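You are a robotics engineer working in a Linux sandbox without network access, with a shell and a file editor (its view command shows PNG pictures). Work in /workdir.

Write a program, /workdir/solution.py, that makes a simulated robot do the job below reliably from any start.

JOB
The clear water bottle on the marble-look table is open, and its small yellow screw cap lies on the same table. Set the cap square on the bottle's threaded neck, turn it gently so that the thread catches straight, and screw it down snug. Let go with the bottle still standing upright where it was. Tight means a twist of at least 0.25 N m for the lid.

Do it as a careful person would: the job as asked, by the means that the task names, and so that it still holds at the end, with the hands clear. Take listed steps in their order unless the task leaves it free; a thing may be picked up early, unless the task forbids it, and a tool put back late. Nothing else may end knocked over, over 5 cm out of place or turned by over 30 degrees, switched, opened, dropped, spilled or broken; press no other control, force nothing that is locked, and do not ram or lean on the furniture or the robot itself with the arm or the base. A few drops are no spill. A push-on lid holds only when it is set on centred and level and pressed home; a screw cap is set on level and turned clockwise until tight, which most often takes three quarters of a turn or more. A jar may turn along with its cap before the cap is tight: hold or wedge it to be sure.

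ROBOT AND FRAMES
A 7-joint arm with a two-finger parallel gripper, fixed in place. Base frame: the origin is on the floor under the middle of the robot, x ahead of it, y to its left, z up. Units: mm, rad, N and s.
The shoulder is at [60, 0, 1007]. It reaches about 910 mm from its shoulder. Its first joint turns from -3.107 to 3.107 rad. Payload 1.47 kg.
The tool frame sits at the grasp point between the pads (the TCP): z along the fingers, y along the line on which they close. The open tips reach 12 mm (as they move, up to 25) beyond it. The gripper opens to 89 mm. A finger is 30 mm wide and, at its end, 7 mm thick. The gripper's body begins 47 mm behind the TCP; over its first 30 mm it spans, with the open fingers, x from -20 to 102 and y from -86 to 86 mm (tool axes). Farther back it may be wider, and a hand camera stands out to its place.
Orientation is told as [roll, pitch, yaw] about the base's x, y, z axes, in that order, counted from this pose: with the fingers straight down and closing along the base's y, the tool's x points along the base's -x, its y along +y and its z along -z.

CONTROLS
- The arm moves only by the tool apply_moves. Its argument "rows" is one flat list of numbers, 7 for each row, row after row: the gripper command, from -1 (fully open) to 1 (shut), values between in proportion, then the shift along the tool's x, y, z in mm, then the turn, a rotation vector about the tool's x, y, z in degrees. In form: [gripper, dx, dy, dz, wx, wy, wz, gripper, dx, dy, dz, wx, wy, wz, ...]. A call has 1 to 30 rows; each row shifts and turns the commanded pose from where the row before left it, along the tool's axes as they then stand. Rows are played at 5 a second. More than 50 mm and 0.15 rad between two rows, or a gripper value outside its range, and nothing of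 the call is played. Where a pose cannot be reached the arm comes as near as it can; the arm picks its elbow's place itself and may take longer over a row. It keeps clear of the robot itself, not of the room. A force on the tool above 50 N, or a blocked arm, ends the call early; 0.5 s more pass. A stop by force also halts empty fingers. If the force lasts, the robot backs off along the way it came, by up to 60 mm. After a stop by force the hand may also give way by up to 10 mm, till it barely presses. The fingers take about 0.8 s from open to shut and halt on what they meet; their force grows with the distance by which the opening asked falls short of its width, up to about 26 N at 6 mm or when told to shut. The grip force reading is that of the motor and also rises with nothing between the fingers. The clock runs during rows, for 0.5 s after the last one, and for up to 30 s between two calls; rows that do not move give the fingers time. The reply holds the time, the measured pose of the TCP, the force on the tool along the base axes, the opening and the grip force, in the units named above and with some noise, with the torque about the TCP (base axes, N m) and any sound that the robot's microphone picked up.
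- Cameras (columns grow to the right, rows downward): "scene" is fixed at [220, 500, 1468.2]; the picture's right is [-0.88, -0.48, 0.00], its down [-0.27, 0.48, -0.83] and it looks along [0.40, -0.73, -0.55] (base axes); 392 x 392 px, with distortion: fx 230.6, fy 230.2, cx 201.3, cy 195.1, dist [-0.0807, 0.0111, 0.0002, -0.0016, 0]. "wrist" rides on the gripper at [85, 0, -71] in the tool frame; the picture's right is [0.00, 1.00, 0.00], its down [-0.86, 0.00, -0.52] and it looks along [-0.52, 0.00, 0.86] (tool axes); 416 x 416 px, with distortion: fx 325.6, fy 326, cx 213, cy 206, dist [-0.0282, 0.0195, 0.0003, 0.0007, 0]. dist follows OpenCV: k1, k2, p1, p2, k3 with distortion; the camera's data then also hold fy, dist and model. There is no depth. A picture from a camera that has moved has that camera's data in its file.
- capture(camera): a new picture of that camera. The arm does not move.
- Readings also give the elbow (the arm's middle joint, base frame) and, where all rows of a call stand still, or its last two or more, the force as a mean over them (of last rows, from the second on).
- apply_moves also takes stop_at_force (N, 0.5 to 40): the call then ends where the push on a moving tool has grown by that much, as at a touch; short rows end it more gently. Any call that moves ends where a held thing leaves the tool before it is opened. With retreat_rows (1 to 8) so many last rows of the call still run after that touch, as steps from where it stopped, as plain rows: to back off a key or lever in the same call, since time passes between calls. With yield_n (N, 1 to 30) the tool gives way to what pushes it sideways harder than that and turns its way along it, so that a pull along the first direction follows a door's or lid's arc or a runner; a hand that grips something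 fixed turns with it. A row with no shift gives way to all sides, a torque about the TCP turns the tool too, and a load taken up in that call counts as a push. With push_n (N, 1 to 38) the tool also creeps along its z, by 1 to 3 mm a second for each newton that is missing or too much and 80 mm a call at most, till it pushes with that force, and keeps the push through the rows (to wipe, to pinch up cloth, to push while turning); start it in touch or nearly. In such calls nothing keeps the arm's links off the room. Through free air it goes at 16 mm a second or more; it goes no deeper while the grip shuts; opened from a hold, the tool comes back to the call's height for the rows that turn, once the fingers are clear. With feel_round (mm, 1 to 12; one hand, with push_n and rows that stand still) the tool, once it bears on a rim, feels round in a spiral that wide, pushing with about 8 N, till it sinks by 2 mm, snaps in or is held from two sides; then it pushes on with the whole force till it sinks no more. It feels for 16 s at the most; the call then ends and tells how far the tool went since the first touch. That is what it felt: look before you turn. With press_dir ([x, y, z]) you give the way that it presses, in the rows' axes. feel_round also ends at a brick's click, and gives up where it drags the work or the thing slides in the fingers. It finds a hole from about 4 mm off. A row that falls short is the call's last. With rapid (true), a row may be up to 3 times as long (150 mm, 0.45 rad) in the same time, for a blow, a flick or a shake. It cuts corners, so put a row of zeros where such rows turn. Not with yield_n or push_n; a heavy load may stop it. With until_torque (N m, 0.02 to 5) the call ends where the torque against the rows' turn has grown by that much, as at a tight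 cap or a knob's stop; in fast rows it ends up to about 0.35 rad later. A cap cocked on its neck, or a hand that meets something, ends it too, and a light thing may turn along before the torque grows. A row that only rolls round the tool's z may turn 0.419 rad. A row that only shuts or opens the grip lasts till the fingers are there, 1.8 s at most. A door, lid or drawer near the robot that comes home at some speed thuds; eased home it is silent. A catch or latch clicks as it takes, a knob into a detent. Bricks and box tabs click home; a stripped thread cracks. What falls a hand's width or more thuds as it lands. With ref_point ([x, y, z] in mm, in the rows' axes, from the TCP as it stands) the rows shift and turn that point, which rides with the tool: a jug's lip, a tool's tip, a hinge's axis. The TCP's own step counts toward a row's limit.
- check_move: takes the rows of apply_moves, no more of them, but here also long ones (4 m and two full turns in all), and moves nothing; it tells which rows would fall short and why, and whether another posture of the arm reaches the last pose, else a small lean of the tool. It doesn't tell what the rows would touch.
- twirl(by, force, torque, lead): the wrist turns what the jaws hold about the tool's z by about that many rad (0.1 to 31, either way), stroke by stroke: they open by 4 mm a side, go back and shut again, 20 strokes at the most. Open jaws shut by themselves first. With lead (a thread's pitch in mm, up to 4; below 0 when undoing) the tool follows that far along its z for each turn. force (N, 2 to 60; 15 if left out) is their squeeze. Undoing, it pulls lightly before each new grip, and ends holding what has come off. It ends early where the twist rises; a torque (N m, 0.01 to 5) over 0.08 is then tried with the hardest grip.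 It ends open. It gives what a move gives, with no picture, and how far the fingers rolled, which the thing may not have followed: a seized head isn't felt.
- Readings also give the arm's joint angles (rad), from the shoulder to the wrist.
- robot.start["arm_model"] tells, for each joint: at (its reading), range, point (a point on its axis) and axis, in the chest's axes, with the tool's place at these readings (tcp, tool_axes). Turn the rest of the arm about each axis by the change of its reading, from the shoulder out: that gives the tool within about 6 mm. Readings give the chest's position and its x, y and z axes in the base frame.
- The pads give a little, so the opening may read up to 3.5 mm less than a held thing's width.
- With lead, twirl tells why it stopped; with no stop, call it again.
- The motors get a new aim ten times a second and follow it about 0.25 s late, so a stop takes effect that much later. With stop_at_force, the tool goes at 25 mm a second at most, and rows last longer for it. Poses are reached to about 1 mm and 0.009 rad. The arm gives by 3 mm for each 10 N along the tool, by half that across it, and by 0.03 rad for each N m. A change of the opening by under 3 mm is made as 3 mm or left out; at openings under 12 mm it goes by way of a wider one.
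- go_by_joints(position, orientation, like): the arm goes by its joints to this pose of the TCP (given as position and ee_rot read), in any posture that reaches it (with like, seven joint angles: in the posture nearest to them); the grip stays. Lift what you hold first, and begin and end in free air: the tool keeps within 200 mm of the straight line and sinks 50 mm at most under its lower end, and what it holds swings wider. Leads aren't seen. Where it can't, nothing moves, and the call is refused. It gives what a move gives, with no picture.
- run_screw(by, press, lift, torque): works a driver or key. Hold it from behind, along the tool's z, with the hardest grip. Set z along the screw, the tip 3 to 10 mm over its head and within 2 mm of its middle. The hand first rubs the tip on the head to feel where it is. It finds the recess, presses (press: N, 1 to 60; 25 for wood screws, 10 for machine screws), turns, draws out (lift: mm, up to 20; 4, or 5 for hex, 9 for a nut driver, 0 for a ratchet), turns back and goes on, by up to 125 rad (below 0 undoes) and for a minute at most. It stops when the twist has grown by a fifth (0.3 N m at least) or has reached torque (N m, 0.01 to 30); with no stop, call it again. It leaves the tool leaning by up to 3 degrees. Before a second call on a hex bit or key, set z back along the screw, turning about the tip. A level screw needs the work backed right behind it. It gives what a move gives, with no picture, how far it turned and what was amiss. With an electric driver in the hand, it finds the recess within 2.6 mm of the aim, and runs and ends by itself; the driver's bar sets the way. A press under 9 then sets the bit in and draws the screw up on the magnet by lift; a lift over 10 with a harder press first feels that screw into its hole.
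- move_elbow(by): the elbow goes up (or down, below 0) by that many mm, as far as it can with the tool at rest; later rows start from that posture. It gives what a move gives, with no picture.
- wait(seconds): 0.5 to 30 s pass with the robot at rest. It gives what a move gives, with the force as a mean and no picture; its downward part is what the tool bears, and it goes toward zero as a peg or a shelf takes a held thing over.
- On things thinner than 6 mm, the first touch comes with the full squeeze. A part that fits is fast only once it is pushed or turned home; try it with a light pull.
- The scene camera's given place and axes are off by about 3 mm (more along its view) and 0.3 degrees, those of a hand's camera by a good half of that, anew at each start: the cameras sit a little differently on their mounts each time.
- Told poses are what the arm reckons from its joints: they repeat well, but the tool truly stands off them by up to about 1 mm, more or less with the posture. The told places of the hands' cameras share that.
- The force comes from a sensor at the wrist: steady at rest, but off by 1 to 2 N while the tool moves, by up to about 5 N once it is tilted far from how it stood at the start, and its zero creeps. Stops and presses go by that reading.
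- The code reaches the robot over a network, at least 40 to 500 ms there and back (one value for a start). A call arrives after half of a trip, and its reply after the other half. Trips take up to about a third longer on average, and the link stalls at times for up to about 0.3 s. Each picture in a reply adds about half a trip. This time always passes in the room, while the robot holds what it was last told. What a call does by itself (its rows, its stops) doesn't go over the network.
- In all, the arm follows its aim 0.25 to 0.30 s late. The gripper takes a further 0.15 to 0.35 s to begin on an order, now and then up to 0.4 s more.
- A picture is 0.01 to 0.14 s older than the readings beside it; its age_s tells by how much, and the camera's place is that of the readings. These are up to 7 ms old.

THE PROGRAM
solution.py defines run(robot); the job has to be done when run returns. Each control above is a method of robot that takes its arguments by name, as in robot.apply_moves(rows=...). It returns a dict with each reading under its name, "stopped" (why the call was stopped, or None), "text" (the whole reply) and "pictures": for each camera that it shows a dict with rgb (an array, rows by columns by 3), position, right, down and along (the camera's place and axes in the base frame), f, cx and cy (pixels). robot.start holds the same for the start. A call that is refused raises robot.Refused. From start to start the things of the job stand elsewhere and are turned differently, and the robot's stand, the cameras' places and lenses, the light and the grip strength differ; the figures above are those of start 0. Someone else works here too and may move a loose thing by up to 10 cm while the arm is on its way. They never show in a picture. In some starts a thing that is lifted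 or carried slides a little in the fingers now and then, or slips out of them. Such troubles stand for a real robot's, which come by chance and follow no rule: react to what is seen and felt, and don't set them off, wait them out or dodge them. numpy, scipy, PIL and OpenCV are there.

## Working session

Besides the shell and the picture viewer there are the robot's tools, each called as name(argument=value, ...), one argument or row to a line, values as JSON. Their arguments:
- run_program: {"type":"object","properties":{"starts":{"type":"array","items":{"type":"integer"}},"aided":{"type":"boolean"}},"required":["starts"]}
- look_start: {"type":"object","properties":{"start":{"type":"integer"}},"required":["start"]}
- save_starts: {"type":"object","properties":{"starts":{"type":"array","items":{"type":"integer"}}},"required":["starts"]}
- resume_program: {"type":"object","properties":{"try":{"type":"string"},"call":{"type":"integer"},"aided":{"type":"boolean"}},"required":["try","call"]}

Start 0 reads:
time: 0.0
position: [379.4, -97.9, 1260.4]
ee_rot: [0.0, 0.0, 0.0]
wrist_force: [0.0, 0.0, 0.0]
wrist_torque: [0.0, 0.0, 0.0]
grip_width: 88.9
gripper_force: 0.0
joint angles: [-1.885, -0.642, 0.798, 1.398, 0.539, 2.152, 2.262]
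elbow: [141.0, 127.1, 1263.7]
chest position: [0.0, 0.1, 1007.0]
chest axes: [[1.0, 0.0004, 0.0], [-0.0004, 1.0, 0.0], [0.0, 0.0, 1.0]]
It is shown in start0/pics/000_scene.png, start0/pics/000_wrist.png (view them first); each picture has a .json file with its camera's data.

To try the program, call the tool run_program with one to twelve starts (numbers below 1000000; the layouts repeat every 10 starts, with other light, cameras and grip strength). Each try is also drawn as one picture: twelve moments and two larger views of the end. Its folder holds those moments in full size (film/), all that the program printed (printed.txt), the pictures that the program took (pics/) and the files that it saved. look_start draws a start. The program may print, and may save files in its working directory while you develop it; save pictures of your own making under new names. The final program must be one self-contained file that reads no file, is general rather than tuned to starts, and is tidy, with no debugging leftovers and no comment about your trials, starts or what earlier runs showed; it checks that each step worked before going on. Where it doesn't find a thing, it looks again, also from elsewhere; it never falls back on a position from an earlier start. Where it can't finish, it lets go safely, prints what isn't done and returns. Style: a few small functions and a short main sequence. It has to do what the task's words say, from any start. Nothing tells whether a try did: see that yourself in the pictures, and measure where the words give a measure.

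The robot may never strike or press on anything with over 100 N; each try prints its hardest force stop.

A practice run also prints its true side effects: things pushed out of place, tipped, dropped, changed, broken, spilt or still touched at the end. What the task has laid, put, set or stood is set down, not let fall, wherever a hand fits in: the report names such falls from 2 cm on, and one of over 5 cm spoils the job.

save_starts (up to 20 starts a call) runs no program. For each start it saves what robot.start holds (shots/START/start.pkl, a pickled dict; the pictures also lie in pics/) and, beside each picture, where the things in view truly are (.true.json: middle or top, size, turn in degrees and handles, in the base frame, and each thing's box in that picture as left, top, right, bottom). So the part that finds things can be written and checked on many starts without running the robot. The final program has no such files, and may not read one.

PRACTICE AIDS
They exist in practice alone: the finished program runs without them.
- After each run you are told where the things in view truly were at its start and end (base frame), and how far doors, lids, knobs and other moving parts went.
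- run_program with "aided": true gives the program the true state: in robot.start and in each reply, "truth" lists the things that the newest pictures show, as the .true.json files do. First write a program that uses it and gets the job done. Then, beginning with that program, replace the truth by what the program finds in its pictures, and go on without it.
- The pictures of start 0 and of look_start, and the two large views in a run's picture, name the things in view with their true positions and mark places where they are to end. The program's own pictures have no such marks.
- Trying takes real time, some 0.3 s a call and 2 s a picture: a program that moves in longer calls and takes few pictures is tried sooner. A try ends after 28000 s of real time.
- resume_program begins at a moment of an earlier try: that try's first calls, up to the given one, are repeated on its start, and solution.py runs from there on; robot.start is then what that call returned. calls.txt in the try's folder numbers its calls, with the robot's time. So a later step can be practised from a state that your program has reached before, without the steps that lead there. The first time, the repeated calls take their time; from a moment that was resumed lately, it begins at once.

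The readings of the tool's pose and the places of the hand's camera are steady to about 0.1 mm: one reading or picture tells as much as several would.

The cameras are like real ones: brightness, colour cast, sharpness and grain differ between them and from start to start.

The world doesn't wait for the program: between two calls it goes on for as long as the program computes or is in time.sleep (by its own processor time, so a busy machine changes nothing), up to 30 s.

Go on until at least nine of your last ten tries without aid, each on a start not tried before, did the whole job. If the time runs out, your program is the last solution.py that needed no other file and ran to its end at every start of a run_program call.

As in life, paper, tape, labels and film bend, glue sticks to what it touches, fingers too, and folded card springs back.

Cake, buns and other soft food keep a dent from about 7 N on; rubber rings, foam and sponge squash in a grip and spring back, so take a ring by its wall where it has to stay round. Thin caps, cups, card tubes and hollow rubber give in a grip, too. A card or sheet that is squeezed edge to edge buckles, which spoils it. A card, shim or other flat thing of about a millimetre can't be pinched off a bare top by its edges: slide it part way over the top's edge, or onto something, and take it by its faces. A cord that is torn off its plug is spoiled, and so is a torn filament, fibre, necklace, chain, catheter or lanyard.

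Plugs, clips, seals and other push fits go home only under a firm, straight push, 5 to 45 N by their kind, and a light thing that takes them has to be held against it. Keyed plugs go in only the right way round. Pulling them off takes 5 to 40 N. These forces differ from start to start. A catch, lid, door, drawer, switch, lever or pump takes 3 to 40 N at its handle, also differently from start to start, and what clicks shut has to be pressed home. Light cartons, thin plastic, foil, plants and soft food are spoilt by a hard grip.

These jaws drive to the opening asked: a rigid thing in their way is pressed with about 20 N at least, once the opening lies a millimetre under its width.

```bash
cd /workdir; ls -laR . | head -50; cat start0/pics/*.json
```

```text
.:
total 16
drwxr-xr-x  4 agent agent 4096 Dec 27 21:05 .
drwxr-xr-x 22 root  root  4096 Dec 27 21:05 ..
drwxr-xr-x  2 agent agent 4096 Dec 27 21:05 pics
drwxr-xr-x  3 agent agent 4096 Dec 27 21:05 start0

./pics:
total 8
drwxr-xr-x 2 agent agent 4096 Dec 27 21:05 .
drwxr-xr-x 4 agent agent 4096 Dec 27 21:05 ..

./start0:
total 12
drwxr-xr-x 3 agent agent 4096 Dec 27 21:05 .
drwxr-xr-x 4 agent agent 4096 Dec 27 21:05 ..
drwxr-xr-x 2 agent agent 4096 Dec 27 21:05 pics

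./start0/pics:
total 444
drwxr-xr-x 2 agent agent   4096 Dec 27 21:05 .
drwxr-xr-x 3 agent agent   4096 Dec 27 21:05 ..
-rw-r--r-- 1 agent agent    275 Jan  1  1970 000_scene.json
-rw-r--r-- 1 agent agent 225547 Jan  1  1970 000_scene.png
-rw-r--r-- 1 agent agent    272 Jan  1  1970 000_wrist.json
-rw-r--r-- 1 agent agent 208271 Jan  1  1970 000_wrist.png
{"position": [220.0, 500.0, 1468.2], "right": [-0.8755, -0.4832, 0.0], "down": [-0.267, 0.4838, -0.8335], "along": [0.4028, -0.7297, -0.5526], "f": 230.6, "cx": 201.3, "cy": 195.1, "fy": 230.2, "dist": [-0.0807, 0.0111, 0.0002, -0.0016, 0], "model": "radial", "age_s": 0.073}{"position": [294.4, -98.2, 1332.5], "right": [-0.0001, 1.0, -0.0012], "down": [0.8563, 0.0007, 0.5165], "along": [0.5165, -0.001, -0.8563], "f": 325.6, "cx": 213.0, "cy": 206.0, "fy": 326.0, "dist": [-0.0282, 0.0195, 0.0003, 0.0007, 0], "model": "radial", "age_s": 0.042}
```

View /workdir/start0/pics/000_scene.png

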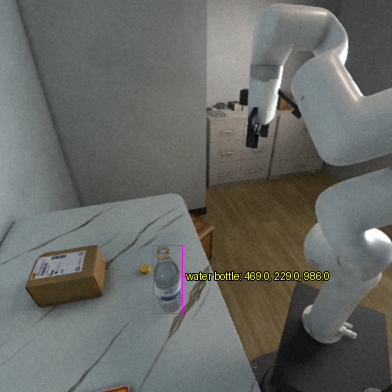

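View /workdir/start0/pics/000_wrist.png

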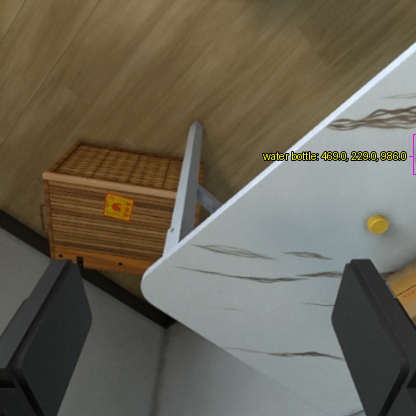

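save_starts(
  starts=[0,1,2,3,4,5,6,7,8,9,10,11,12,13,14,15,16,17,18,19],
)

```text
shots/0: start.pkl, pics/000_scene.true.json, pics/000_wrist.true.json
shots/1: start.pkl, pics/000_scene.true.json, pics/000_wrist.true.json
shots/2: start.pkl, pics/000_scene.true.json, pics/000_wrist.true.json
shots/3: start.pkl, pics/000_scene.true.json, pics/000_wrist.true.json
shots/4: start.pkl, pics/000_scene.true.json, pics/000_wrist.true.json
shots/5: start.pkl, pics/000_scene.true.json, pics/000_wrist.true.json
shots/6: start.pkl, pics/000_scene.true.json, pics/000_wrist.true.json
shots/7: start.pkl, pics/000_scene.true.json, pics/000_wrist.true.json
shots/8: start.pkl, pics/000_scene.true.json, pics/000_wrist.true.json
shots/9: start.pkl, pics/000_scene.true.json, pics/000_wrist.true.json
shots/10: start.pkl, pics/000_scene.true.json, pics/000_wrist.true.json
shots/11: start.pkl, pics/000_scene.true.json, pics/000_wrist.true.json
shots/12: start.pkl, pics/000_scene.true.json, pics/000_wrist.true.json
shots/13: start.pkl, pics/000_scene.true.json, pics/000_wrist.true.json
shots/14: start.pkl, pics/000_scene.true.json, pics/000_wrist.true.json
shots/15: start.pkl, pics/000_scene.true.json, pics/000_wrist.true.json
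shots/16: start.pkl, pics/000_scene.true.json, pics/000_wrist.true.json
shots/17: start.pkl, pics/000_scene.true.json, pics/000_wrist.true.json
shots/18: start.pkl, pics/000_scene.true.json, pics/000_wrist.true.json
shots/19: start.pkl, pics/000_scene.true.json, pics/000_wrist.true.json
```

```bash
cd /workdir; ls shots/0 shots/0/pics; for i in 0 1 2 3 4 5 6 7 8 9 10 11; do echo $i; cat shots/$i/pics/000_scene.true.json; echo; done; cat shots/0/pics/000_wrist.true.json; python -c "
import pickle
d=pickle.load(open('shots/0/start.pkl','rb'))
for k,v in d.items():
    if k!='pictures': print(k, v)
for k,v in d['pictures'].items():
    print(k,{a:(b if a!='rgb' else b.shape) for a,b in v.items()})
"; nproc; python -V; pip list 2>/dev/null
```

```text
shots/0:
pics
start.pkl

shots/0/pics:
000_scene.json
000_scene.png
000_scene.true.json
000_wrist.json
000_wrist.png
000_wrist.true.json
0
{"time_s": 0.0, "things": [{"name": "water bottle", "centre": [469.0, 229.0, 986.0], "size": [64.0, 64.0, 213.0], "yaw": -107.0, "tilt": 0, "foot_top_z": [880.0, 1093.0], "box": [153, 245, 182, 313]}]}
1
{"time_s": 0.0, "things": [{"name": "water bottle", "centre": [662.0, 392.0, 986.0], "size": [64.0, 64.0, 213.0], "yaw": -17.0, "tilt": 0, "foot_top_z": [880.0, 1093.0], "box": [132, 238, 158, 301]}]}
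2
{"time_s": 0.0, "things": [{"name": "water bottle", "centre": [401.0, 223.0, 986.0], "size": [64.0, 64.0, 213.0], "yaw": -176.0, "tilt": 0, "foot_top_z": [880.0, 1093.0], "box": [148, 188, 185, 247]}]}
3
{"time_s": 0.0, "things": [{"name": "water bottle", "centre": [542.0, 268.0, 986.0], "size": [64.0, 64.0, 213.0], "yaw": 168.0, "tilt": 0, "foot_top_z": [880.0, 1093.0], "box": [202, 249, 236, 284]}]}
4
{"time_s": 0.0, "things": [{"name": "water bottle", "centre": [481.0, 366.0, 986.0], "size": [64.0, 64.0, 213.0], "yaw": -135.0, "tilt": 0, "foot_top_z": [880.0, 1093.0], "box": [168, 251, 204, 290]}]}
5
{"time_s": 0.0, "things": [{"name": "water bottle", "centre": [575.0, 494.0, 986.0], "size": [64.0, 64.0, 213.0], "yaw": -155.0, "tilt": 0, "foot_top_z": [880.0, 1093.0], "box": [197, 269, 223, 297]}]}
6
{"time_s": 0.0, "things": [{"name": "water bottle", "centre": [339.0, 410.0, 986.0], "size": [64.0, 64.0, 213.0], "yaw": 165.0, "tilt": 0, "foot_top_z": [880.0, 1093.0], "box": [206, 253, 238, 286]}]}
7
{"time_s": 0.0, "things": [{"name": "water bottle", "centre": [559.0, 482.0, 986.0], "size": [64.0, 64.0, 213.0], "yaw": -80.0, "tilt": 0, "foot_top_z": [880.0, 1093.0], "box": [109, 252, 136, 309]}]}
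8
{"time_s": 0.0, "things": [{"name": "water bottle", "centre": [515.0, 374.0, 986.0], "size": [64.0, 64.0, 213.0], "yaw": 60.0, "tilt": 0, "foot_top_z": [880.0, 1093.0], "box": [160, 281, 196, 318]}]}
9
{"time_s": 0.0, "things": [{"name": "water bottle", "centre": [337.0, 221.0, 986.0], "size": [64.0, 64.0, 213.0], "yaw": 118.0, "tilt": 0, "foot_top_z": [880.0, 1093.0], "box": [188, 219, 213, 246]}]}
10
{"time_s": 0.0, "things": [{"name": "water bottle", "centre": [469.0, 229.0, 986.0], "size": [64.0, 64.0, 213.0], "yaw": -107.0, "tilt": 0, "foot_top_z": [880.0, 1093.0], "box": [124, 237, 154, 291]}]}
11
{"time_s": 0.0, "things": [{"name": "water bottle", "centre": [662.0, 392.0, 986.0], "size": [64.0, 64.0, 213.0], "yaw": -17.0, "tilt": 0, "foot_top_z": [880.0, 1093.0], "box": [89, 270, 128, 329]}]}
{"time_s": 0.0, "things": [{"name": "water bottle", "centre": [469.0, 229.0, 986.0], "size": [64.0, 64.0, 213.0], "yaw": -107.0, "tilt": 0, "foot_top_z": [880.0, 1093.0], "box": [413, 134, 428, 174]}]}stopped None
text time: 0.0
position: [379.4, -97.9, 1260.4]
ee_rot: [0.0, 0.0, 0.0]
wrist_force: [0.0, 0.0, 0.0]
wrist_torque: [0.0, 0.0, 0.0]
grip_width: 88.9
gripper_force: 0.0
joint angles: [-1.885, -0.642, 0.798, 1.398, 0.539, 2.152, 2.262]
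elbow: [141.0, 127.1, 1263.7]
chest position: [0.0, 0.1, 1007.0]
chest axes: [[1.0, 0.0004, 0.0], [-0.0004, 1.0, 0.0], [0.0, 0.0, 1.0]]
time 0.0
position [379.4, -97.9, 1260.4]
ee_rot [0.0, 0.0, 0.0]
wrist_force [0.0, 0.0, 0.0]
wrist_torque [0.0, 0.0, 0.0]
grip_width 88.9
gripper_force 0.0
joint angles [-1.885, -0.642, 0.798, 1.398, 0.539, 2.152, 2.262]
elbow [141.0, 127.1, 1263.7]
chest position [0.0, 0.1, 1007.0]
chest axes [[1.0, 0.0004, 0.0], [-0.0004, 1.0, 0.0], [0.0, 0.0, 1.0]]
arm_model {'at': [-1.88496, -0.64246, 0.79796, 1.39749, 0.53913, 2.15269, 2.2616], 'range': [[-3.05433, 3.05433], [-2.02458, 2.05949], [-3.05433, 3.05433], [-0.05236, 3.15905], [-3.05433, 3.05433], [-1.65806, 3.10669], [-3.05433, 3.05433]], 'point': [[60.0, 0.0, 0.0], [60.0, 0.0, 0.0], [114.3, 166.9, 234.6], [140.9, 127.4, 256.6], [330.6, -39.4, 500.5], [330.6, -39.4, 500.5], [379.1, -98.0, 403.5]], 'axis': [[0.0, 0.0, 1.0], [0.951, -0.3091, 0.0], [0.1852, 0.5698, 0.8007], [0.8412, 0.3294, -0.4289], [0.5324, -0.6433, 0.5501], [0.7705, 0.6375, -0.0002], [0.0002, -0.0006, -1.0]], 'slides': [False, False, False, False, False, False, False], 'tcp': [379.1, -98.1, 253.8], 'tool_axes': [[-1.0, -0.0004, -0.0002], [-0.0004, 1.0, -0.0006], [0.0002, -0.0006, -1.0]]}
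scene {'position': array([ 220. ,  500. , 1468.2]), 'right': array([-0.8755, -0.4832,  0.    ]), 'down': array([-0.267 ,  0.4838, -0.8335]), 'along': array([ 0.4028, -0.7297, -0.5526]), 'f': 230.6, 'cx': 201.3, 'cy': 195.1, 'fy': 230.2, 'dist': array([-0.0807,  0.0111,  0.0002, -0.0016,  0.    ]), 'model': 'radial', 'age_s': 0.073, 'rgb': (392, 392, 3)}
wrist {'position': array([ 294.4,  -98.2, 1332.5]), 'right': array([-1.0e-04,  1.0e+00, -1.2e-03]), 'down': array([8.563e-01, 7.000e-04, 5.165e-01]), 'along': array([ 0.5165, -0.001 , -0.8563]), 'f': 325.6, 'cx': 213.0, 'cy': 206.0, 'fy': 326.0, 'dist': array([-0.0282,  0.0195,  0.0003,  0.0007,  0.    ]), 'model': 'radial', 'age_s': 0.042, 'rgb': (416, 416, 3)}
2
Python 3.13.15
```

```bash
cd /workdir; mkdir -p dev; cat > dev/mont.py <<'E'
import pickle,numpy as np,cv2,sys
from PIL import Image
for cam in ['scene','wrist']:
  for part,rng in enumerate([range(0,10),range(10,20)]):
    ims=[]
    for i in rng:
        d=pickle.load(open(f'shots/{i}/start.pkl','rb'))
        im=np.ascontiguousarray(d['pictures'][cam]['rgb'])
        im=cv2.resize(im,(400,400))
        cv2.putText(im,str(i),(5,20),0,0.7,(255,0,0),2)
        ims.append(im)
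    ims+= [np.zeros_like(ims[0])]*2
    Image.fromarray(np.vstack([np.hstack(ims[k*4:k*4+4]) for k in range(3)])).save(f'dev/m_{cam}{part}.png')
E
python dev/mont.py
```

```text
(no output)
```

View /workdir/dev/m_scene0.png

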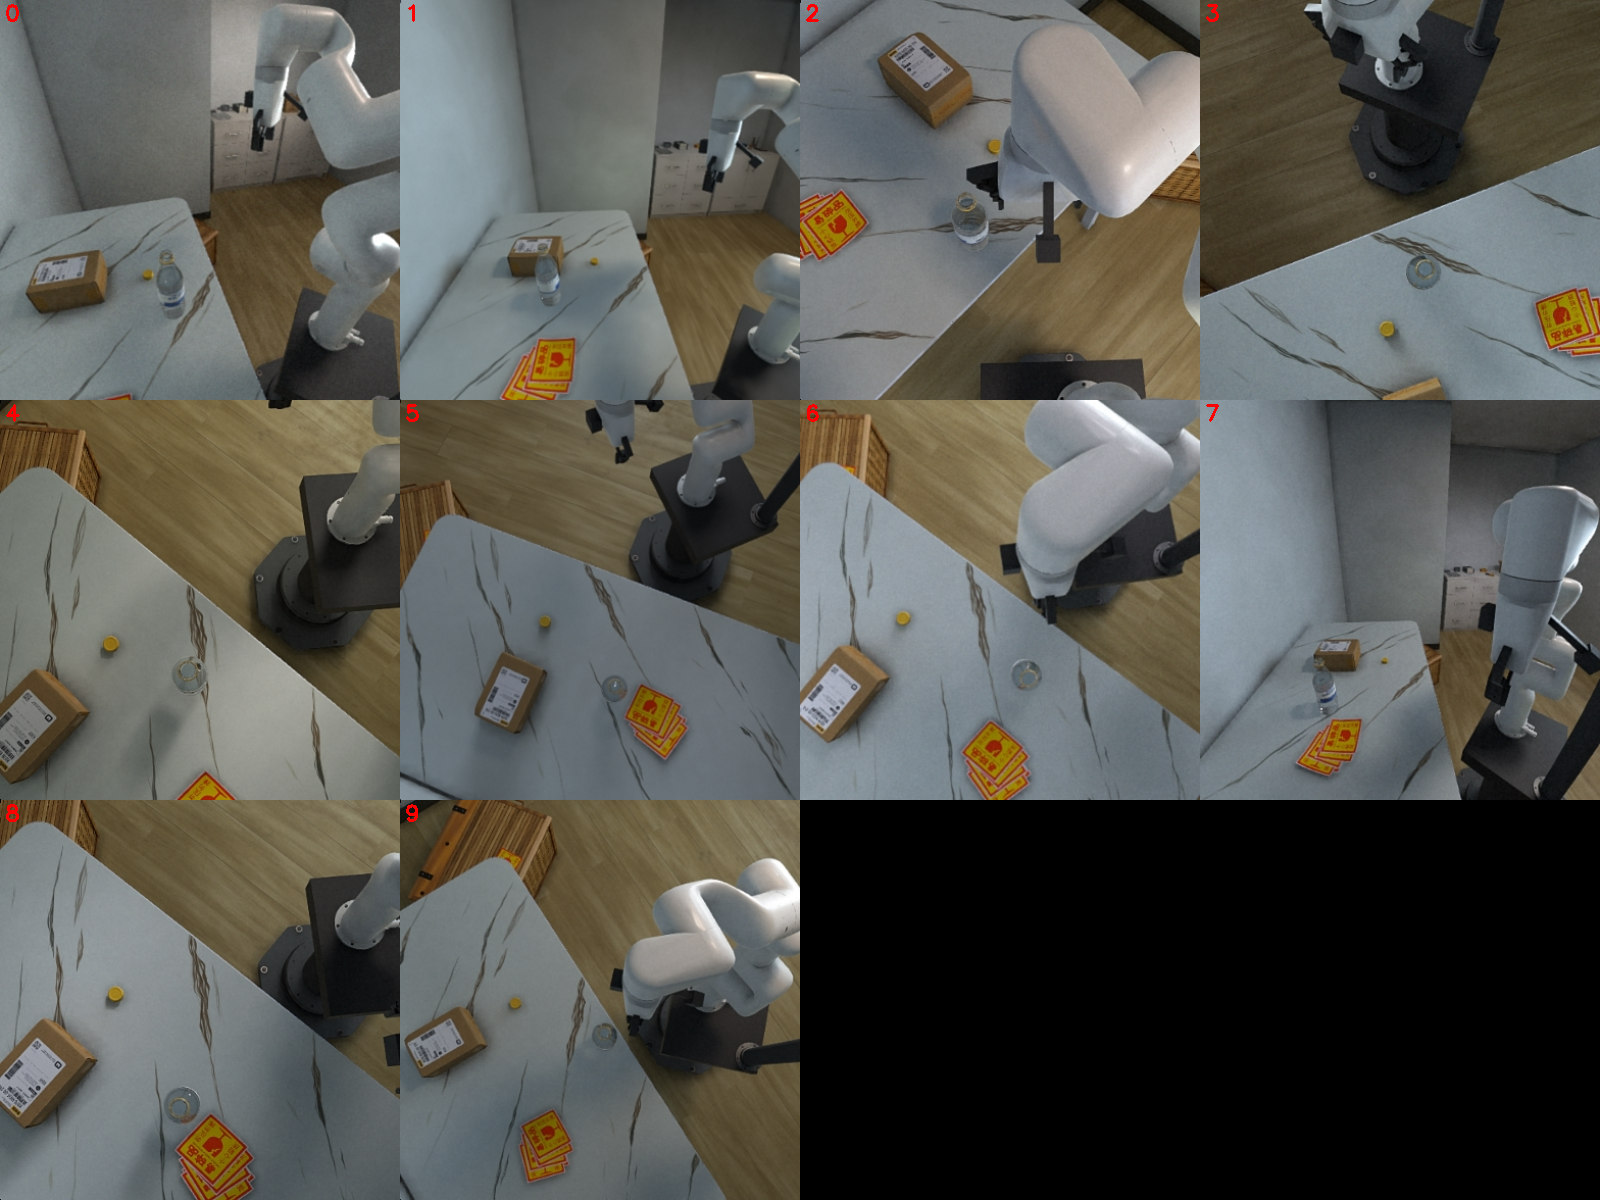

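View /workdir/dev/m_wrist0.png

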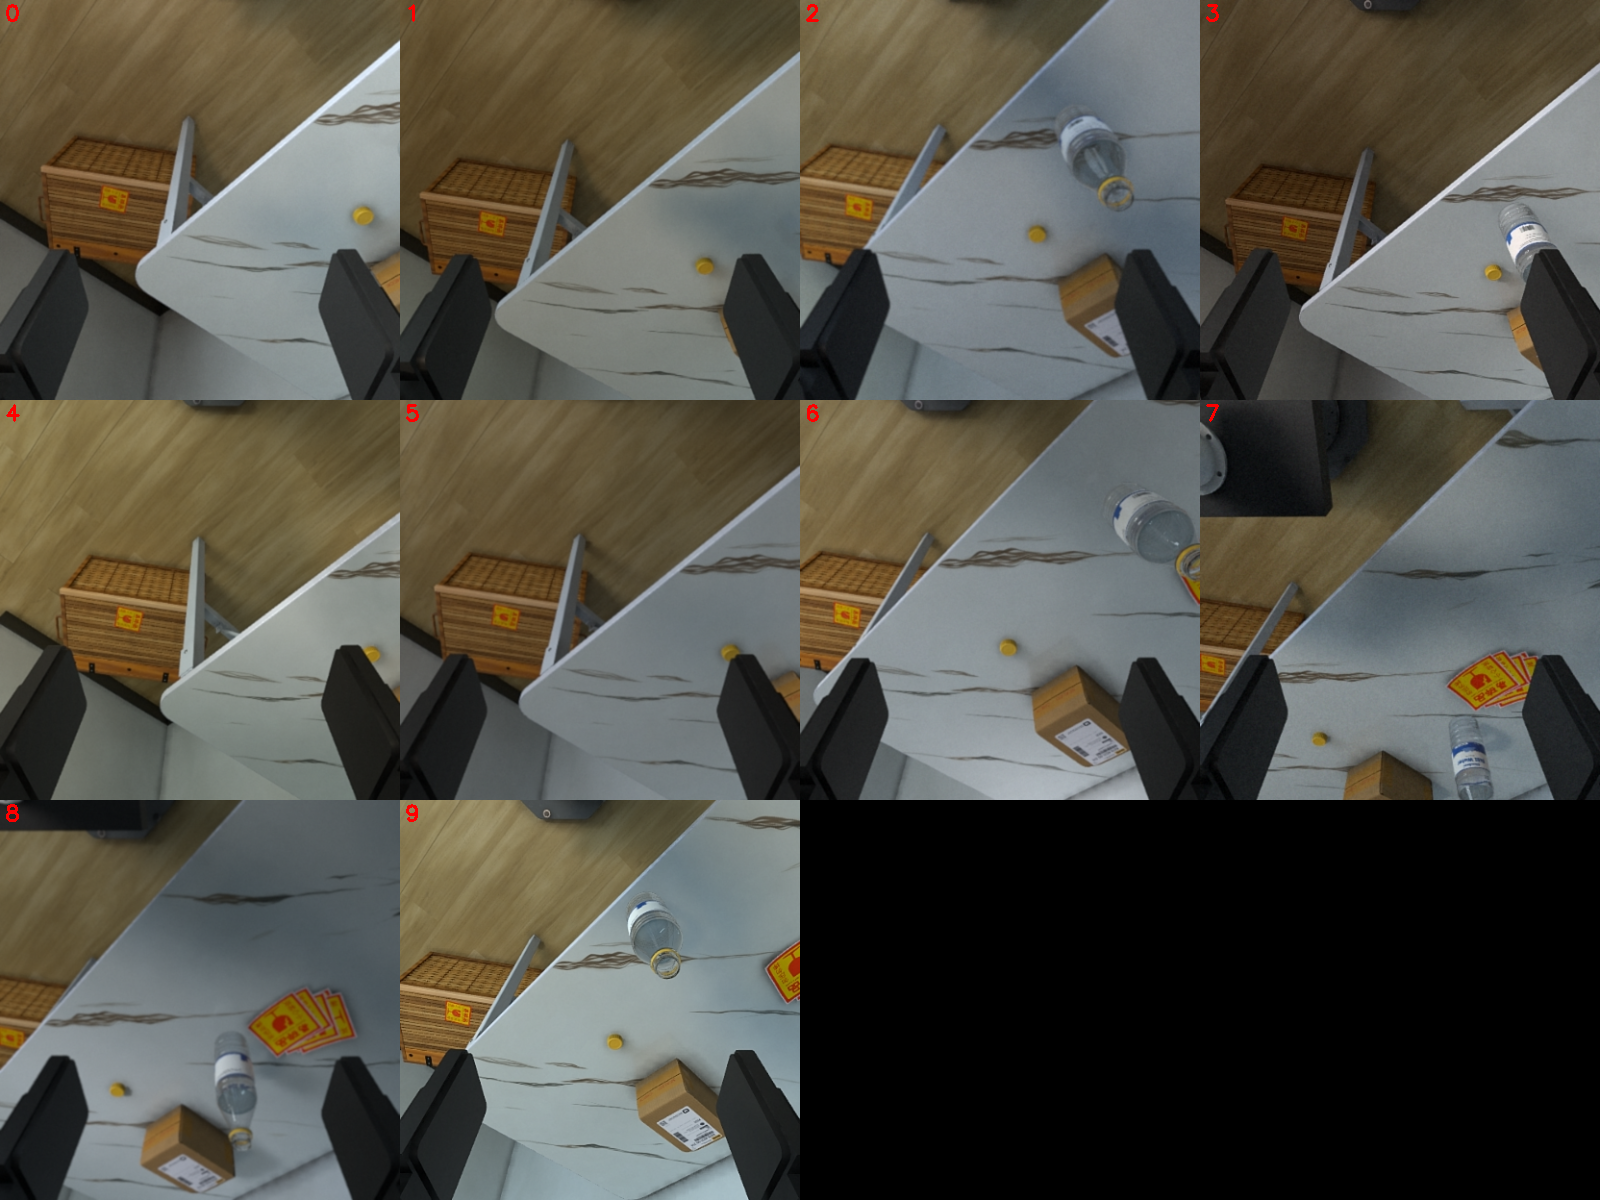

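View /workdir/dev/m_scene1.png

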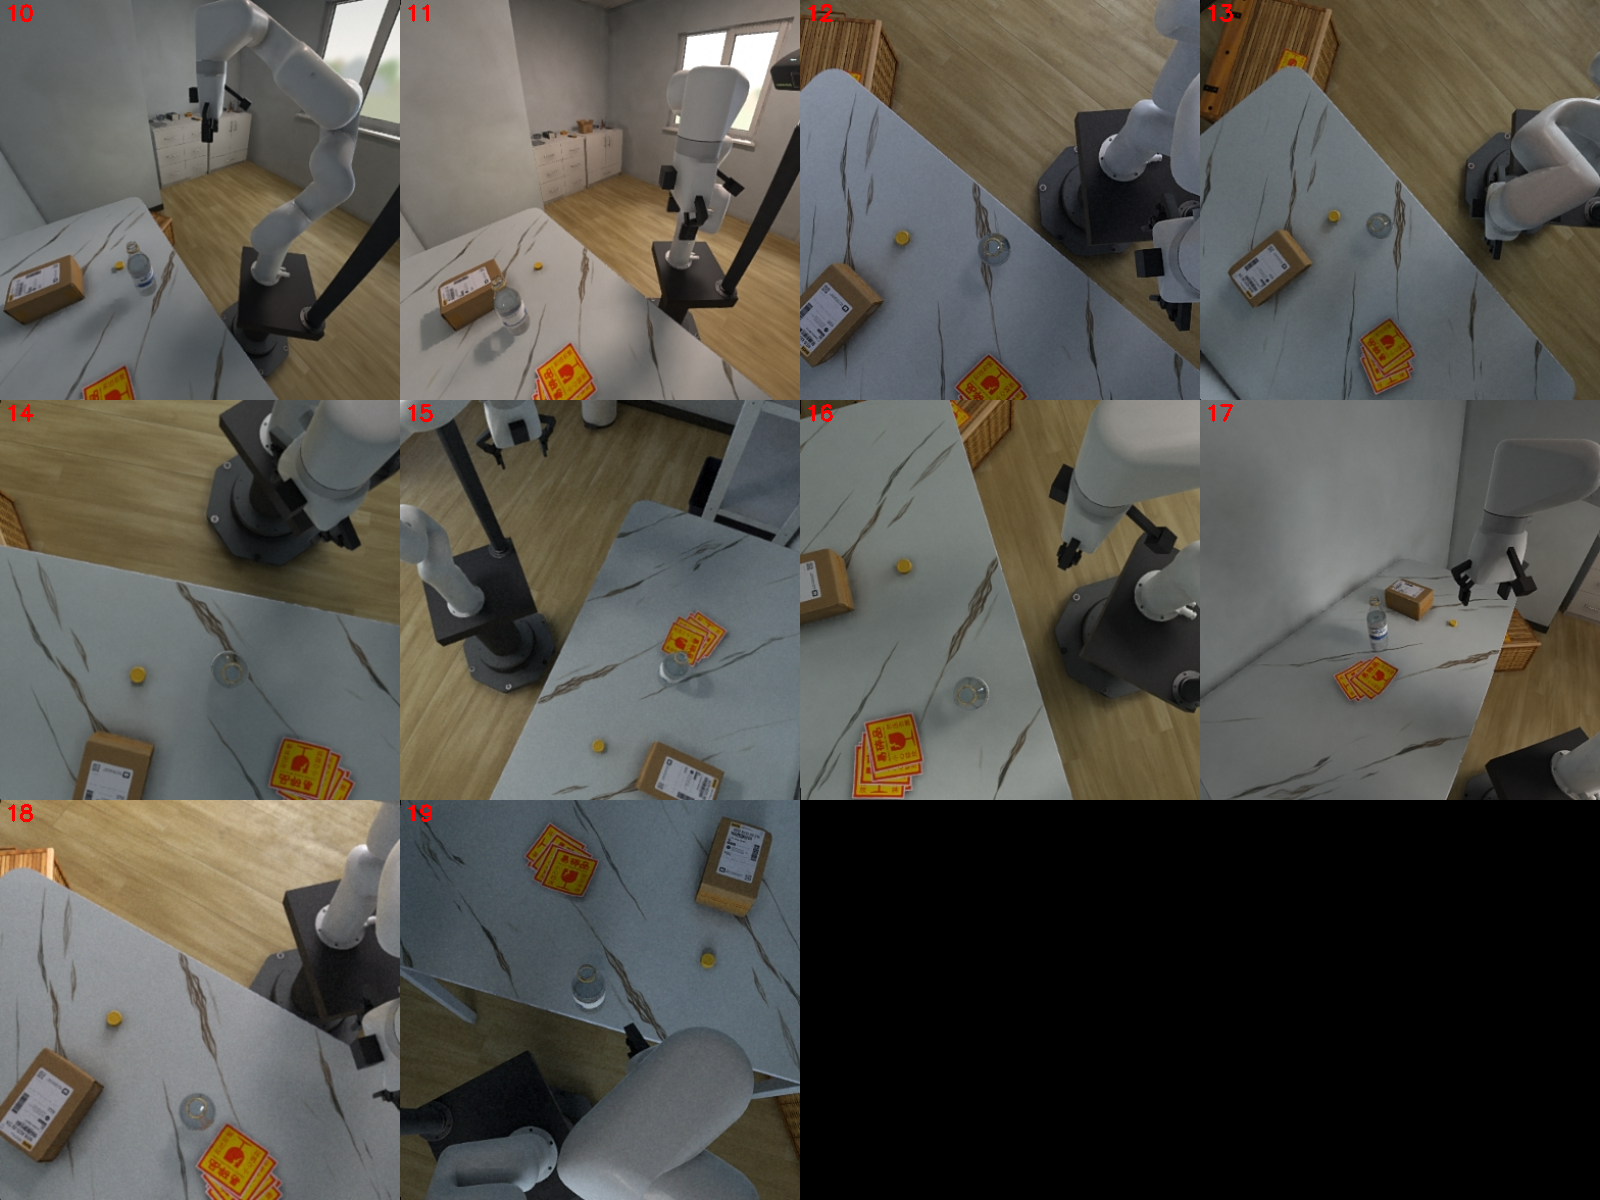

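```bash
cd /workdir; cat > dev/s1.py <<'E'
import pickle,numpy as np,cv2,json
for i in range(20):
    d=pickle.load(open(f'shots/{i}/start.pkl','rb'))
    t=json.load(open(f'shots/{i}/pics/000_scene.true.json'))['things'][0]
    p=d['pictures']['scene']; w=d['pictures']['wrist']
    hsv=cv2.cvtColor(p['rgb'],cv2.COLOR_RGB2HSV)
    m=((hsv[...,0]>17)&(hsv[...,0]<34)&(hsv[...,1]>150)&(hsv[...,2]>60)).astype(np.uint8)
    n,l,st,c=cv2.connectedComponentsWithStats(m)
    out=[]
    for k in range(1,n):
        if st[k,4]<12 or st[k,4]>260: continue
        if st[k,4]<0.6*st[k,2]*st[k,3]: continue
        K=np.array([[p['f'],0,p['cx']],[0,p['fy'],p['cy']],[0,0,1]])
        u=cv2.undistortPoints(c[k].reshape(1,1,2),K,np.array(p['dist']))[0,0]
        r=p['right']*u[0]+p['down']*u[1]+p['along']
        s=(888-p['position'][2])/r[2]
        out.append((np.round(p['position']+s*r)[:2].tolist(),round(np.sqrt(st[k,4]*4/np.pi)*s/p['f'],1)))
    print(i,d['position'],d['ee_rot'],d['joint angles'],'chest',d['chest position'],'bottle',t['centre'],'\n    cam',p['position'],p['f'],p['rgb'].shape,'wr',w['f'],np.round(w['position']-d['position'],1),w['along'],out)
E
python dev/s1.py
```

```text
0 [379.4, -97.9, 1260.4] [0.0, 0.0, 0.0] [-1.885, -0.642, 0.798, 1.398, 0.539, 2.152, 2.262] chest [0.0, 0.1, 1007.0] bottle [469.0, 229.0, 986.0] 
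    cam [ 220.   500.  1468.2] 230.6 (392, 392, 3) wr 325.6 [-85.   -0.3  72.1] [ 0.5165 -0.001  -0.8563] [([596.0, 182.0], np.float64(26.0)), ([790.0, 409.0], np.float64(28.8)), ([433.0, 450.0], np.float64(7.5))]
1 [356.4, -4.6, 1239.8] [-0.001, 0.0, 0.0] [-1.449, -0.749, 0.648, 1.6, 0.501, 2.119, 2.478] chest [-0.2, -0.0, 1006.9] bottle [662.0, 392.0, 986.0] 
    cam [ 220.   650.  1468.2] 214.2 (392, 392, 3) wr 325.6 [-85.8   0.1  72.1] [ 5.171e-01  4.000e-04 -8.559e-01] [([673.0, 182.0], np.float64(21.2)), ([877.0, 399.0], np.float64(30.3)), ([469.0, 556.0], np.float64(33.9))]
2 [339.2, 117.4, 1259.7] [0.0, -0.002, 0.002] [1.388, -0.497, -0.56, 1.517, -0.29, 2.037, -2.393] chest [-0.1, 0.1, 1007.0] bottle [401.0, 223.0, 986.0] 
    cam [ 111.1  163.4 1835.1] 484.5 (392, 392, 3) wr 325.6 [-84.9   0.4  72.1] [ 0.5203  0.0011 -0.854 ] [([603.0, 178.0], np.float64(27.0))]
3 [312.3, 72.0, 1268.6] [0.003, -0.002, 0.002] [1.363, -0.623, -0.501, 1.548, -0.335, 2.126, -2.381] chest [0.0, -0.0, 1006.9] bottle [542.0, 268.0, 986.0] 
    cam [ 599.7  254.3 1871.5] 457.9 (392, 392, 3) wr 325.6 [-85.4  -0.8  72.3] [ 0.5174  0.0043 -0.8558] [([674.0, 246.0], np.float64(27.7))]
4 [318.6, -31.7, 1268.1] [-0.002, 0.0, 0.002] [1.564, -0.86, -0.552, 1.501, -0.583, 2.332, -2.386] chest [0.0, -0.1, 1007.2] bottle [481.0, 366.0, 986.0] 
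    cam [ 458.8  440.8 1873.9] 484.5 (392, 392, 3) wr 325.6 [-85.2  -0.6  72.5] [ 5.182e-01 -1.000e-04 -8.553e-01] [([638.0, 286.0], np.float64(29.9))]
5 [373.0, 15.0, 1255.6] [-0.003, -0.002, 0.0] [1.562, -0.688, -0.714, 1.48, -0.524, 2.152, -2.475] chest [0.0, 0.1, 1007.2] bottle [575.0, 494.0, 986.0] 
    cam [ 625.8  556.  2212.7] 484.5 (392, 392, 3) wr 325.6 [-85.1  -0.1  71.7] [ 0.5189 -0.0029 -0.8548] [([895.0, -116.0], np.float64(11.8)), ([677.0, 258.0], np.float64(25.5))]
6 [310.3, 238.7, 1264.2] [0.0, 0.0, 0.002] [0.759, -0.225, 0.002, 1.389, 0.0, 1.977, -2.382] chest [-0.0, -0.0, 1007.1] bottle [339.0, 410.0, 986.0] 
    cam [ 374.4  344.3 1898. ] 427.3 (392, 392, 3) wr 325.6 [-85.3  -0.2  72.4] [ 5.171e-01  7.000e-04 -8.560e-01] [([602.0, 247.0], np.float64(26.2))]
7 [82.2, 357.9, 1234.4] [0.0, 0.0, 0.0] [1.492, -0.248, 0.012, 1.511, 0.003, 1.876, -1.637] chest [-0.2, -0.1, 1006.8] bottle [559.0, 482.0, 986.0] 
    cam [  50.   650.  1468.2] 184.3 (392, 392, 3) wr 325.6 [-85.3  -0.2  72.3] [ 0.5168  0.001  -0.8561] [([716.0, 291.0], np.float64(30.1)), ([602.0, 177.0], np.float64(19.4)), ([449.0, 591.0], np.float64(14.5)), ([399.0, 551.0], np.float64(32.0))]
8 [218.7, 324.7, 1277.0] [0.002, 0.001, -0.003] [0.937, -0.141, 0.147, 1.258, 0.024, 2.023, -2.044] chest [-0.0, -0.0, 1006.9] bottle [515.0, 374.0, 986.0] 
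    cam [ 467.5  337.4 1887.5] 484.5 (392, 392, 3) wr 325.6 [-84.5   0.2  72.7] [ 0.5159 -0.001  -0.8566] [([635.0, 143.0], np.float64(29.1)), ([458.0, 564.0], np.float64(12.9))]
9 [280.8, 153.8, 1314.1] [0.0, 0.0, 0.0] [0.923, -0.333, -0.187, 1.285, -0.075, 2.183, -2.438] chest [-0.2, 0.1, 1007.0] bottle [337.0, 221.0, 986.0] 
    cam [ 306.9  312.5 2247.3] 484.5 (392, 392, 3) wr 325.6 [-84.6  -0.2  72.3] [ 0.5172  0.0012 -0.8558] [([595.0, 174.0], np.float64(27.0)), ([443.0, 587.0], np.float64(16.4)), ([388.0, 585.0], np.float64(27.5)), ([431.0, 608.0], np.float64(30.4))]
10 [316.9, -45.4, 1303.3] [0.0, -0.002, -0.002] [-0.756, -0.419, 0.314, 1.372, 0.152, 2.162, 2.761] chest [0.1, 0.1, 1007.1] bottle [469.0, 229.0, 986.0] 
    cam [ 220.   500.  1468.2] 184.7 (392, 392, 3) wr 325.6 [-85.3   0.7  72.6] [ 0.5194 -0.0022 -0.8545] [([602.0, 176.0], np.float64(25.8)), ([403.0, 490.0], np.float64(15.0))]
11 [250.5, 322.4, 1225.9] [0.0, 0.0, 0.0] [1.035, -0.209, 0.002, 1.504, 0.0, 1.848, -2.105] chest [-0.0, -0.2, 1006.9] bottle [662.0, 392.0, 986.0] 
    cam [ 400.   650.  1468.2] 187.4 (392, 392, 3) wr 325.6 [-84.9   0.3  72. ] [ 5.163e-01 -1.000e-04 -8.564e-01] [([669.0, 179.0], np.float64(27.0))]
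12 [169.6, 271.6, 1261.8] [0.0, 0.0, 0.002] [1.143, -0.394, 0.026, 1.543, 0.012, 1.991, -1.97] chest [-0.1, 0.0, 1007.1] bottle [401.0, 223.0, 986.0] 
    cam [ 383.9  271.1 1912.3] 462.1 (392, 392, 3) wr 325.6 [-84.8   0.2  71.8] [ 0.5177  0.     -0.8556] [([602.0, 175.0], np.float64(27.7))]
13 [310.3, 238.7, 1263.2] [0.0, 0.0, 0.0] [0.759, -0.227, 0.002, 1.395, 0.0, 1.974, -2.379] chest [-0.0, -0.0, 1007.0] bottle [542.0, 268.0, 986.0] 
    cam [ 476.4  306.  2224.5] 484.5 (392, 392, 3) wr 325.6 [-85.1   0.5  72.4] [ 0.518  -0.0018 -0.8554] [([676.0, 246.0], np.float64(27.0))]
14 [283.5, 221.4, 1238.7] [0.0, 0.002, 0.0] [0.782, -0.375, -0.002, 1.609, 0.0, 1.909, -2.36] chest [0.2, 0.1, 1007.1] bottle [481.0, 366.0, 986.0] 
    cam [ 491.4  304.1 1863.8] 484.5 (392, 392, 3) wr 325.6 [-85.3  -0.2  72.3] [ 5.159e-01 -2.000e-04 -8.566e-01] [([640.0, 287.0], np.float64(28.0))]
15 [66.8, 313.3, 1296.2] [0.0, 0.0, 0.002] [1.51, -0.244, 0.028, 1.29, 0.007, 2.096, -1.602] chest [0.0, 0.1, 1007.0] bottle [575.0, 494.0, 986.0] 
    cam [ 720.7  243.2 1920.8] 369.0 (392, 392, 3) wr 325.6 [-85.4   0.   71.7] [ 5.181e-01  5.000e-04 -8.553e-01] [([671.0, 243.0], np.float64(26.5))]
16 [296.9, 121.3, 1244.4] [0.0, 0.0, 0.0] [1.138, -0.567, -0.346, 1.679, -0.201, 1.997, -2.384] chest [0.0, -0.1, 1006.9] bottle [339.0, 410.0, 986.0] 
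    cam [ 289.8  364.5 1891.5] 471.8 (392, 392, 3) wr 325.6 [-85.1  -0.6  72.2] [ 5.160e-01  4.000e-04 -8.566e-01] [([596.0, 255.0], np.float64(29.1)), ([387.0, 643.0], np.float64(17.7))]
17 [366.6, 250.9, 1203.8] [0.0, 0.0, 0.0] [0.688, -0.175, -0.002, 1.538, 0.0, 1.778, -2.456] chest [-0.1, -0.1, 1007.0] bottle [559.0, 482.0, 986.0] 
    cam [  50.   500.  1468.2] 203.6 (392, 392, 3) wr 325.6 [-85.4   0.2  72.5] [ 5.173e-01 -6.000e-04 -8.558e-01] [([715.0, 306.0], np.float64(21.2)), ([603.0, 179.0], np.float64(26.6)), ([475.0, 10.0], np.float64(20.0))]
18 [264.9, 379.5, 1203.9] [0.0, 0.0, 0.0] [1.056, -0.052, 0.019, 1.41, 0.002, 1.785, -2.066] chest [-0.1, -0.0, 1006.9] bottle [515.0, 374.0, 986.0] 
    cam [ 514.1  438.5 1867.6] 484.5 (392, 392, 3) wr 325.6 [-84.7  -0.4  72.4] [ 5.167e-01  3.000e-04 -8.562e-01] [([635.0, 142.0], np.float64(27.9))]
19 [320.3, -17.4, 1282.5] [-0.001, 0.0, 0.0] [1.204, -0.644, -0.546, 1.464, -0.4, 2.208, -2.637] chest [-0.0, -0.0, 1007.0] bottle [336.0, 221.0, 986.0] 
    cam [ 248.5   -8.4 1889. ] 481.7 (392, 392, 3) wr 325.6 [-84.7   0.5  72.4] [ 0.5172 -0.002  -0.8559] [([601.0, 185.0], np.float64(26.9))]
```

look_start(
  start=2,
)

```text
time: 0.0
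position: [339.2, 117.4, 1259.7]
ee_rot: [0.0, -0.002, 0.002]
wrist_force: [0.0, 0.0, 0.0]
wrist_torque: [0.0, 0.0, 0.0]
grip_width: 88.8
gripper_force: 0.0
joint angles: [1.388, -0.497, -0.56, 1.517, -0.29, 2.037, -2.393]
elbow: [68.9, -104.0, 1286.0]
chest position: [-0.1, 0.1, 1007.0]
chest axes: [[1.0, 0.0004, 0.0], [-0.0004, 1.0, 0.0], [0.0, 0.0, 1.0]]
pictures: runs/002_start2/pics/000_scene.png, runs/002_start2/pics/000_wrist.png
```

```bash
cd /workdir; python -c "
import pickle,cv2,numpy as np
from PIL import Image
a=[]
for i,(x,y) in [(2,(290,165)),(9,(260,140)),(6,(355,130))]:
    d=pickle.load(open(f'shots/{i}/start.pkl','rb'))
    im=d['pictures']['wrist']['rgb']
    x=min(x,416-70)
    a.append(cv2.resize(im[y-70:y+70,x-70:x+70],None,fx=4,fy=4,interpolation=cv2.INTER_CUBIC))
Image.fromarray(np.hstack(a)).save('dev/z.png')
"
```

```text
(no output)
```

View /workdir/dev/z.png

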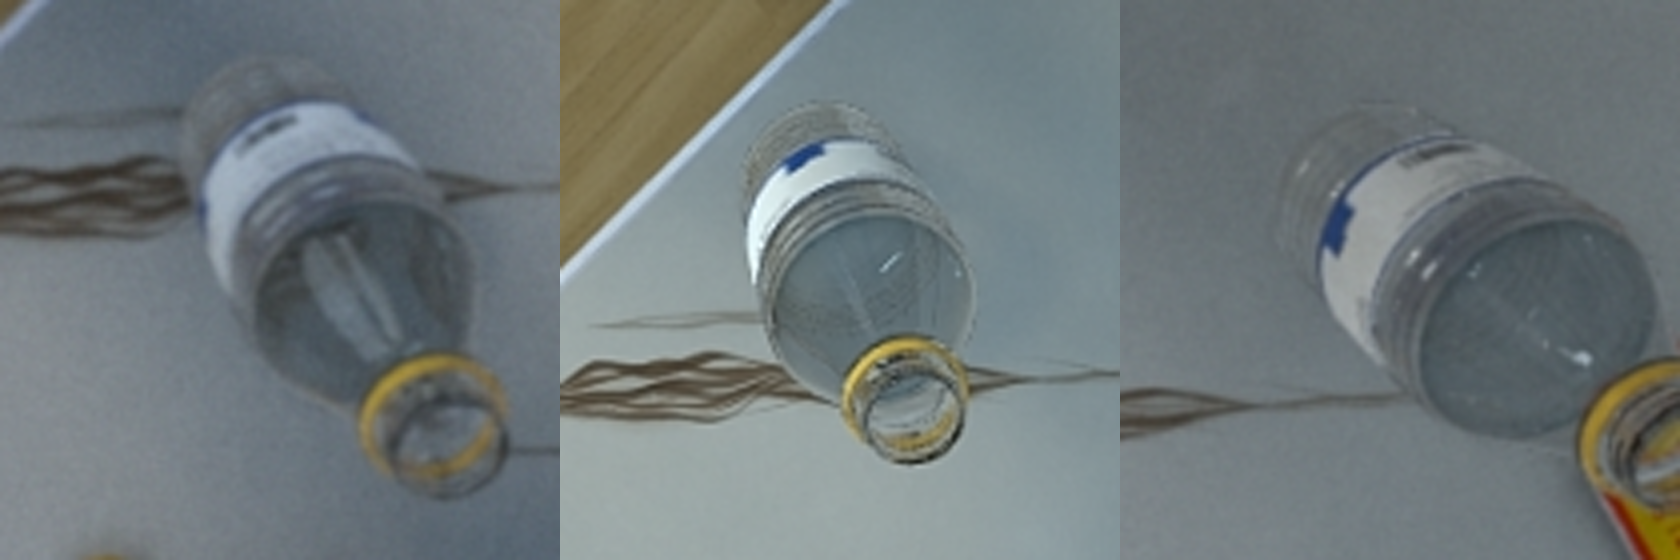

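```bash
cd /workdir; cat > dev/base.py <<'E'
import numpy as np, cv2, pickle
from scipy.spatial.transform import Rotation as Rot
DOWN=np.diag([-1.,1.,-1.])
def rot_of(r): return Rot.from_euler('xyz',r['ee_rot']).as_matrix()@DOWN
def upright(yaw): return Rot.from_euler('z',yaw).as_matrix()@DOWN
class Arm:
    def __init__(s,robot):
        s.robot=robot; s.r=robot.start; s.grip=-1.; s.log=[]
        s.keep('start',s.r)
    def keep(s,tag,r):
        s.r=r; s.log.append((tag,r))
        print(tag,'|',' '.join(r['text'].split('\n')),'| pics',list(r.get('pictures',{}) or {}),'| stopped',r['stopped'])
        return r
    @property
    def pos(s): return np.array(s.r['position'],float)
    @property
    def R(s): return rot_of(s.r)
    @property
    def yaw(s): return s.r['ee_rot'][2]
    def rows(s,p,dyaw=0,step=40,turn=0.14,R1=None):
        p0,R0=s.pos,s.R
        if R1 is None: R1=upright(s.yaw+dyaw)
        Rz=lambda a: Rot.from_euler('z',a).as_matrix()
        rest=Rot.from_matrix(R0.T@Rz(-dyaw)@R1).as_rotvec()
        n=int(max(1,np.ceil(np.linalg.norm(p-p0)/step),np.ceil((abs(dyaw)+np.linalg.norm(rest))/turn)))
        out=[];Rp=R0
        for k in range(1,n+1):
            Rk=Rz(dyaw*k/n)@R0@Rot.from_rotvec(rest*k/n).as_matrix()
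            out.append([s.grip,*(Rp.T@(p-p0)/n),*np.degrees(Rot.from_matrix(Rp.T@Rk).as_rotvec())]);Rp=Rk
        return out
    def play(s,rows,tag='play',**kw):
        for i in range(0,len(rows),30):
            r=s.keep(tag,s.robot.apply_moves(rows=[float(v) for row in rows[i:i+30] for v in row],**kw))
            if r['stopped']: break
        return r
    def go(s,p,dyaw=0,step=40,tag='go',R1=None,**kw):
        p=np.array(p,float)
        print('   aim',np.round(p,1),round(s.yaw+dyaw,3))
        return s.play(s.rows(p,dyaw,step,R1=R1),tag,**kw)
    def look(s,cam='wrist',tag='look'):
        return s.keep(tag,s.robot.capture(camera=cam))
    def save(s):
        pickle.dump(s.log,open('log.pkl','wb'))
E
cat > dev/e1.py <<'E'
def run(robot):
    a=Arm(robot)
    print(robot.start['truth'])
    b=np.array(robot.start['truth'][0]['centre'],float)
    cap=np.array([602,177,888.])
    a.go([b[0],b[1],1250])
    a.look(); 
    a.go([b[0],b[1],1130])
    a.look(); a.look('scene')
    for k in range(3):
        a.go([b[0],b[1],1130],-np.pi/2)
        a.look(); a.look('scene')
    a.go([cap[0],cap[1],1130],np.pi/2)
    a.look(); a.look('scene')
    a.save()
E
cat dev/base.py dev/e1.py > solution.py
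```

```text
(no output)
```

run_program(
  starts=[2],
  aided=true,
)

```text
start 2: the program crashed; ended at 2 s after 2 calls; force stops 0; side effects: none; picture: runs/003_start2/film.png
truly, at the start (base frame, mm): water bottle middle [401.0, 223.0, 986.0], turned -176.0 degrees
truly, at the end (base frame, mm): water bottle middle [401.0, 223.0, 986.0], turned -176.0 degrees; lid middle [601.0, 177.0, 886.0], turned -45.0 degrees
start | time: 0.0 position: [339.2, 117.4, 1259.7] ee_rot: [0.0, -0.002, 0.002] wrist_force: [0.0, 0.0, 0.0] wrist_torque: [0.0, 0.0, 0.0] grip_width: 88.8 gripper_force: 0.0 joint angles: [1.388, -0.497, -0.56, 1.517, -0.29, 2.037, -2.393] elbow: [68.9, -104.0, 1286.0] chest position: [-0.1, 0.1, 1007.0] chest axes: [[1.0, 0.0004, 0.0], [-0.0004, 1.0, 0.0], [0.0, 0.0, 1.0]] | pics ['scene', 'wrist'] | stopped None
[{'name': 'water bottle', 'centre': [401.0, 223.0, 986.0], 'size': [64.0, 64.0, 213.0], 'yaw': -176.0, 'tilt': 0, 'foot_top_z': [880.0, 1093.0]}]
   aim [ 401.  223. 1250.] 0.002
go | time: 1.6 position: [401.5, 222.2, 1250.1] ee_rot: [-0.002, -0.002, 0.0] wrist_force: [0.1, -0.4, -0.3] wrist_torque: [0.04, 0.03, 0.0] grip_width: 88.8 gripper_force: 0.0 joint angles: [1.415, -0.065, -0.782, 1.25, -0.051, 1.937, -2.524] elbow: [99.0, 12.1, 1302.0] joints allow a turn about the tool's z of: [5.585, -0.524] chest position: [-0.1, 0.0, 1007.0] chest axes: [[1.0, 0.0, 0.0], [0.0, 1.0, 0.0001], [0.0, -0.0001, 1.0]] | pics [] | stopped None
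look | taken | pics ['wrist'] | stopped None
Traceback (most recent call last):
  File "solution.py", line 51, in run
    a.go([b[0],b[1],1130])
    ~~~~^^^^^^^^^^^^^^^^^^
  File "solution.py", line 38, in go
    print('   aim',np.round(p,1),round(s.yaw+dyaw,3))
                                       ^^^^^
  File "solution.py", line 19, in yaw
    def yaw(s): return s.r['ee_rot'][2]
                       ~~~^^^^^^^^^^
KeyError: 'ee_rot'
```

```bash
cd /workdir; python - <<'E'
s=open('dev/base.py').read()
s=s.replace("s.r=r; s.log.append((tag,r))","""if 'position' in r: s.r=r
        s.log.append((tag,r,s.r))""")
s=s.replace("""' '.join(r['text'].split('\\n'))""","""' '.join(l for l in r['text'].split('\\n') if not l.startswith(('chest','elbow')))""")
open('dev/base.py','w').write(s)
E
cat dev/base.py dev/e1.py > solution.py
```

```text
(no output)
```

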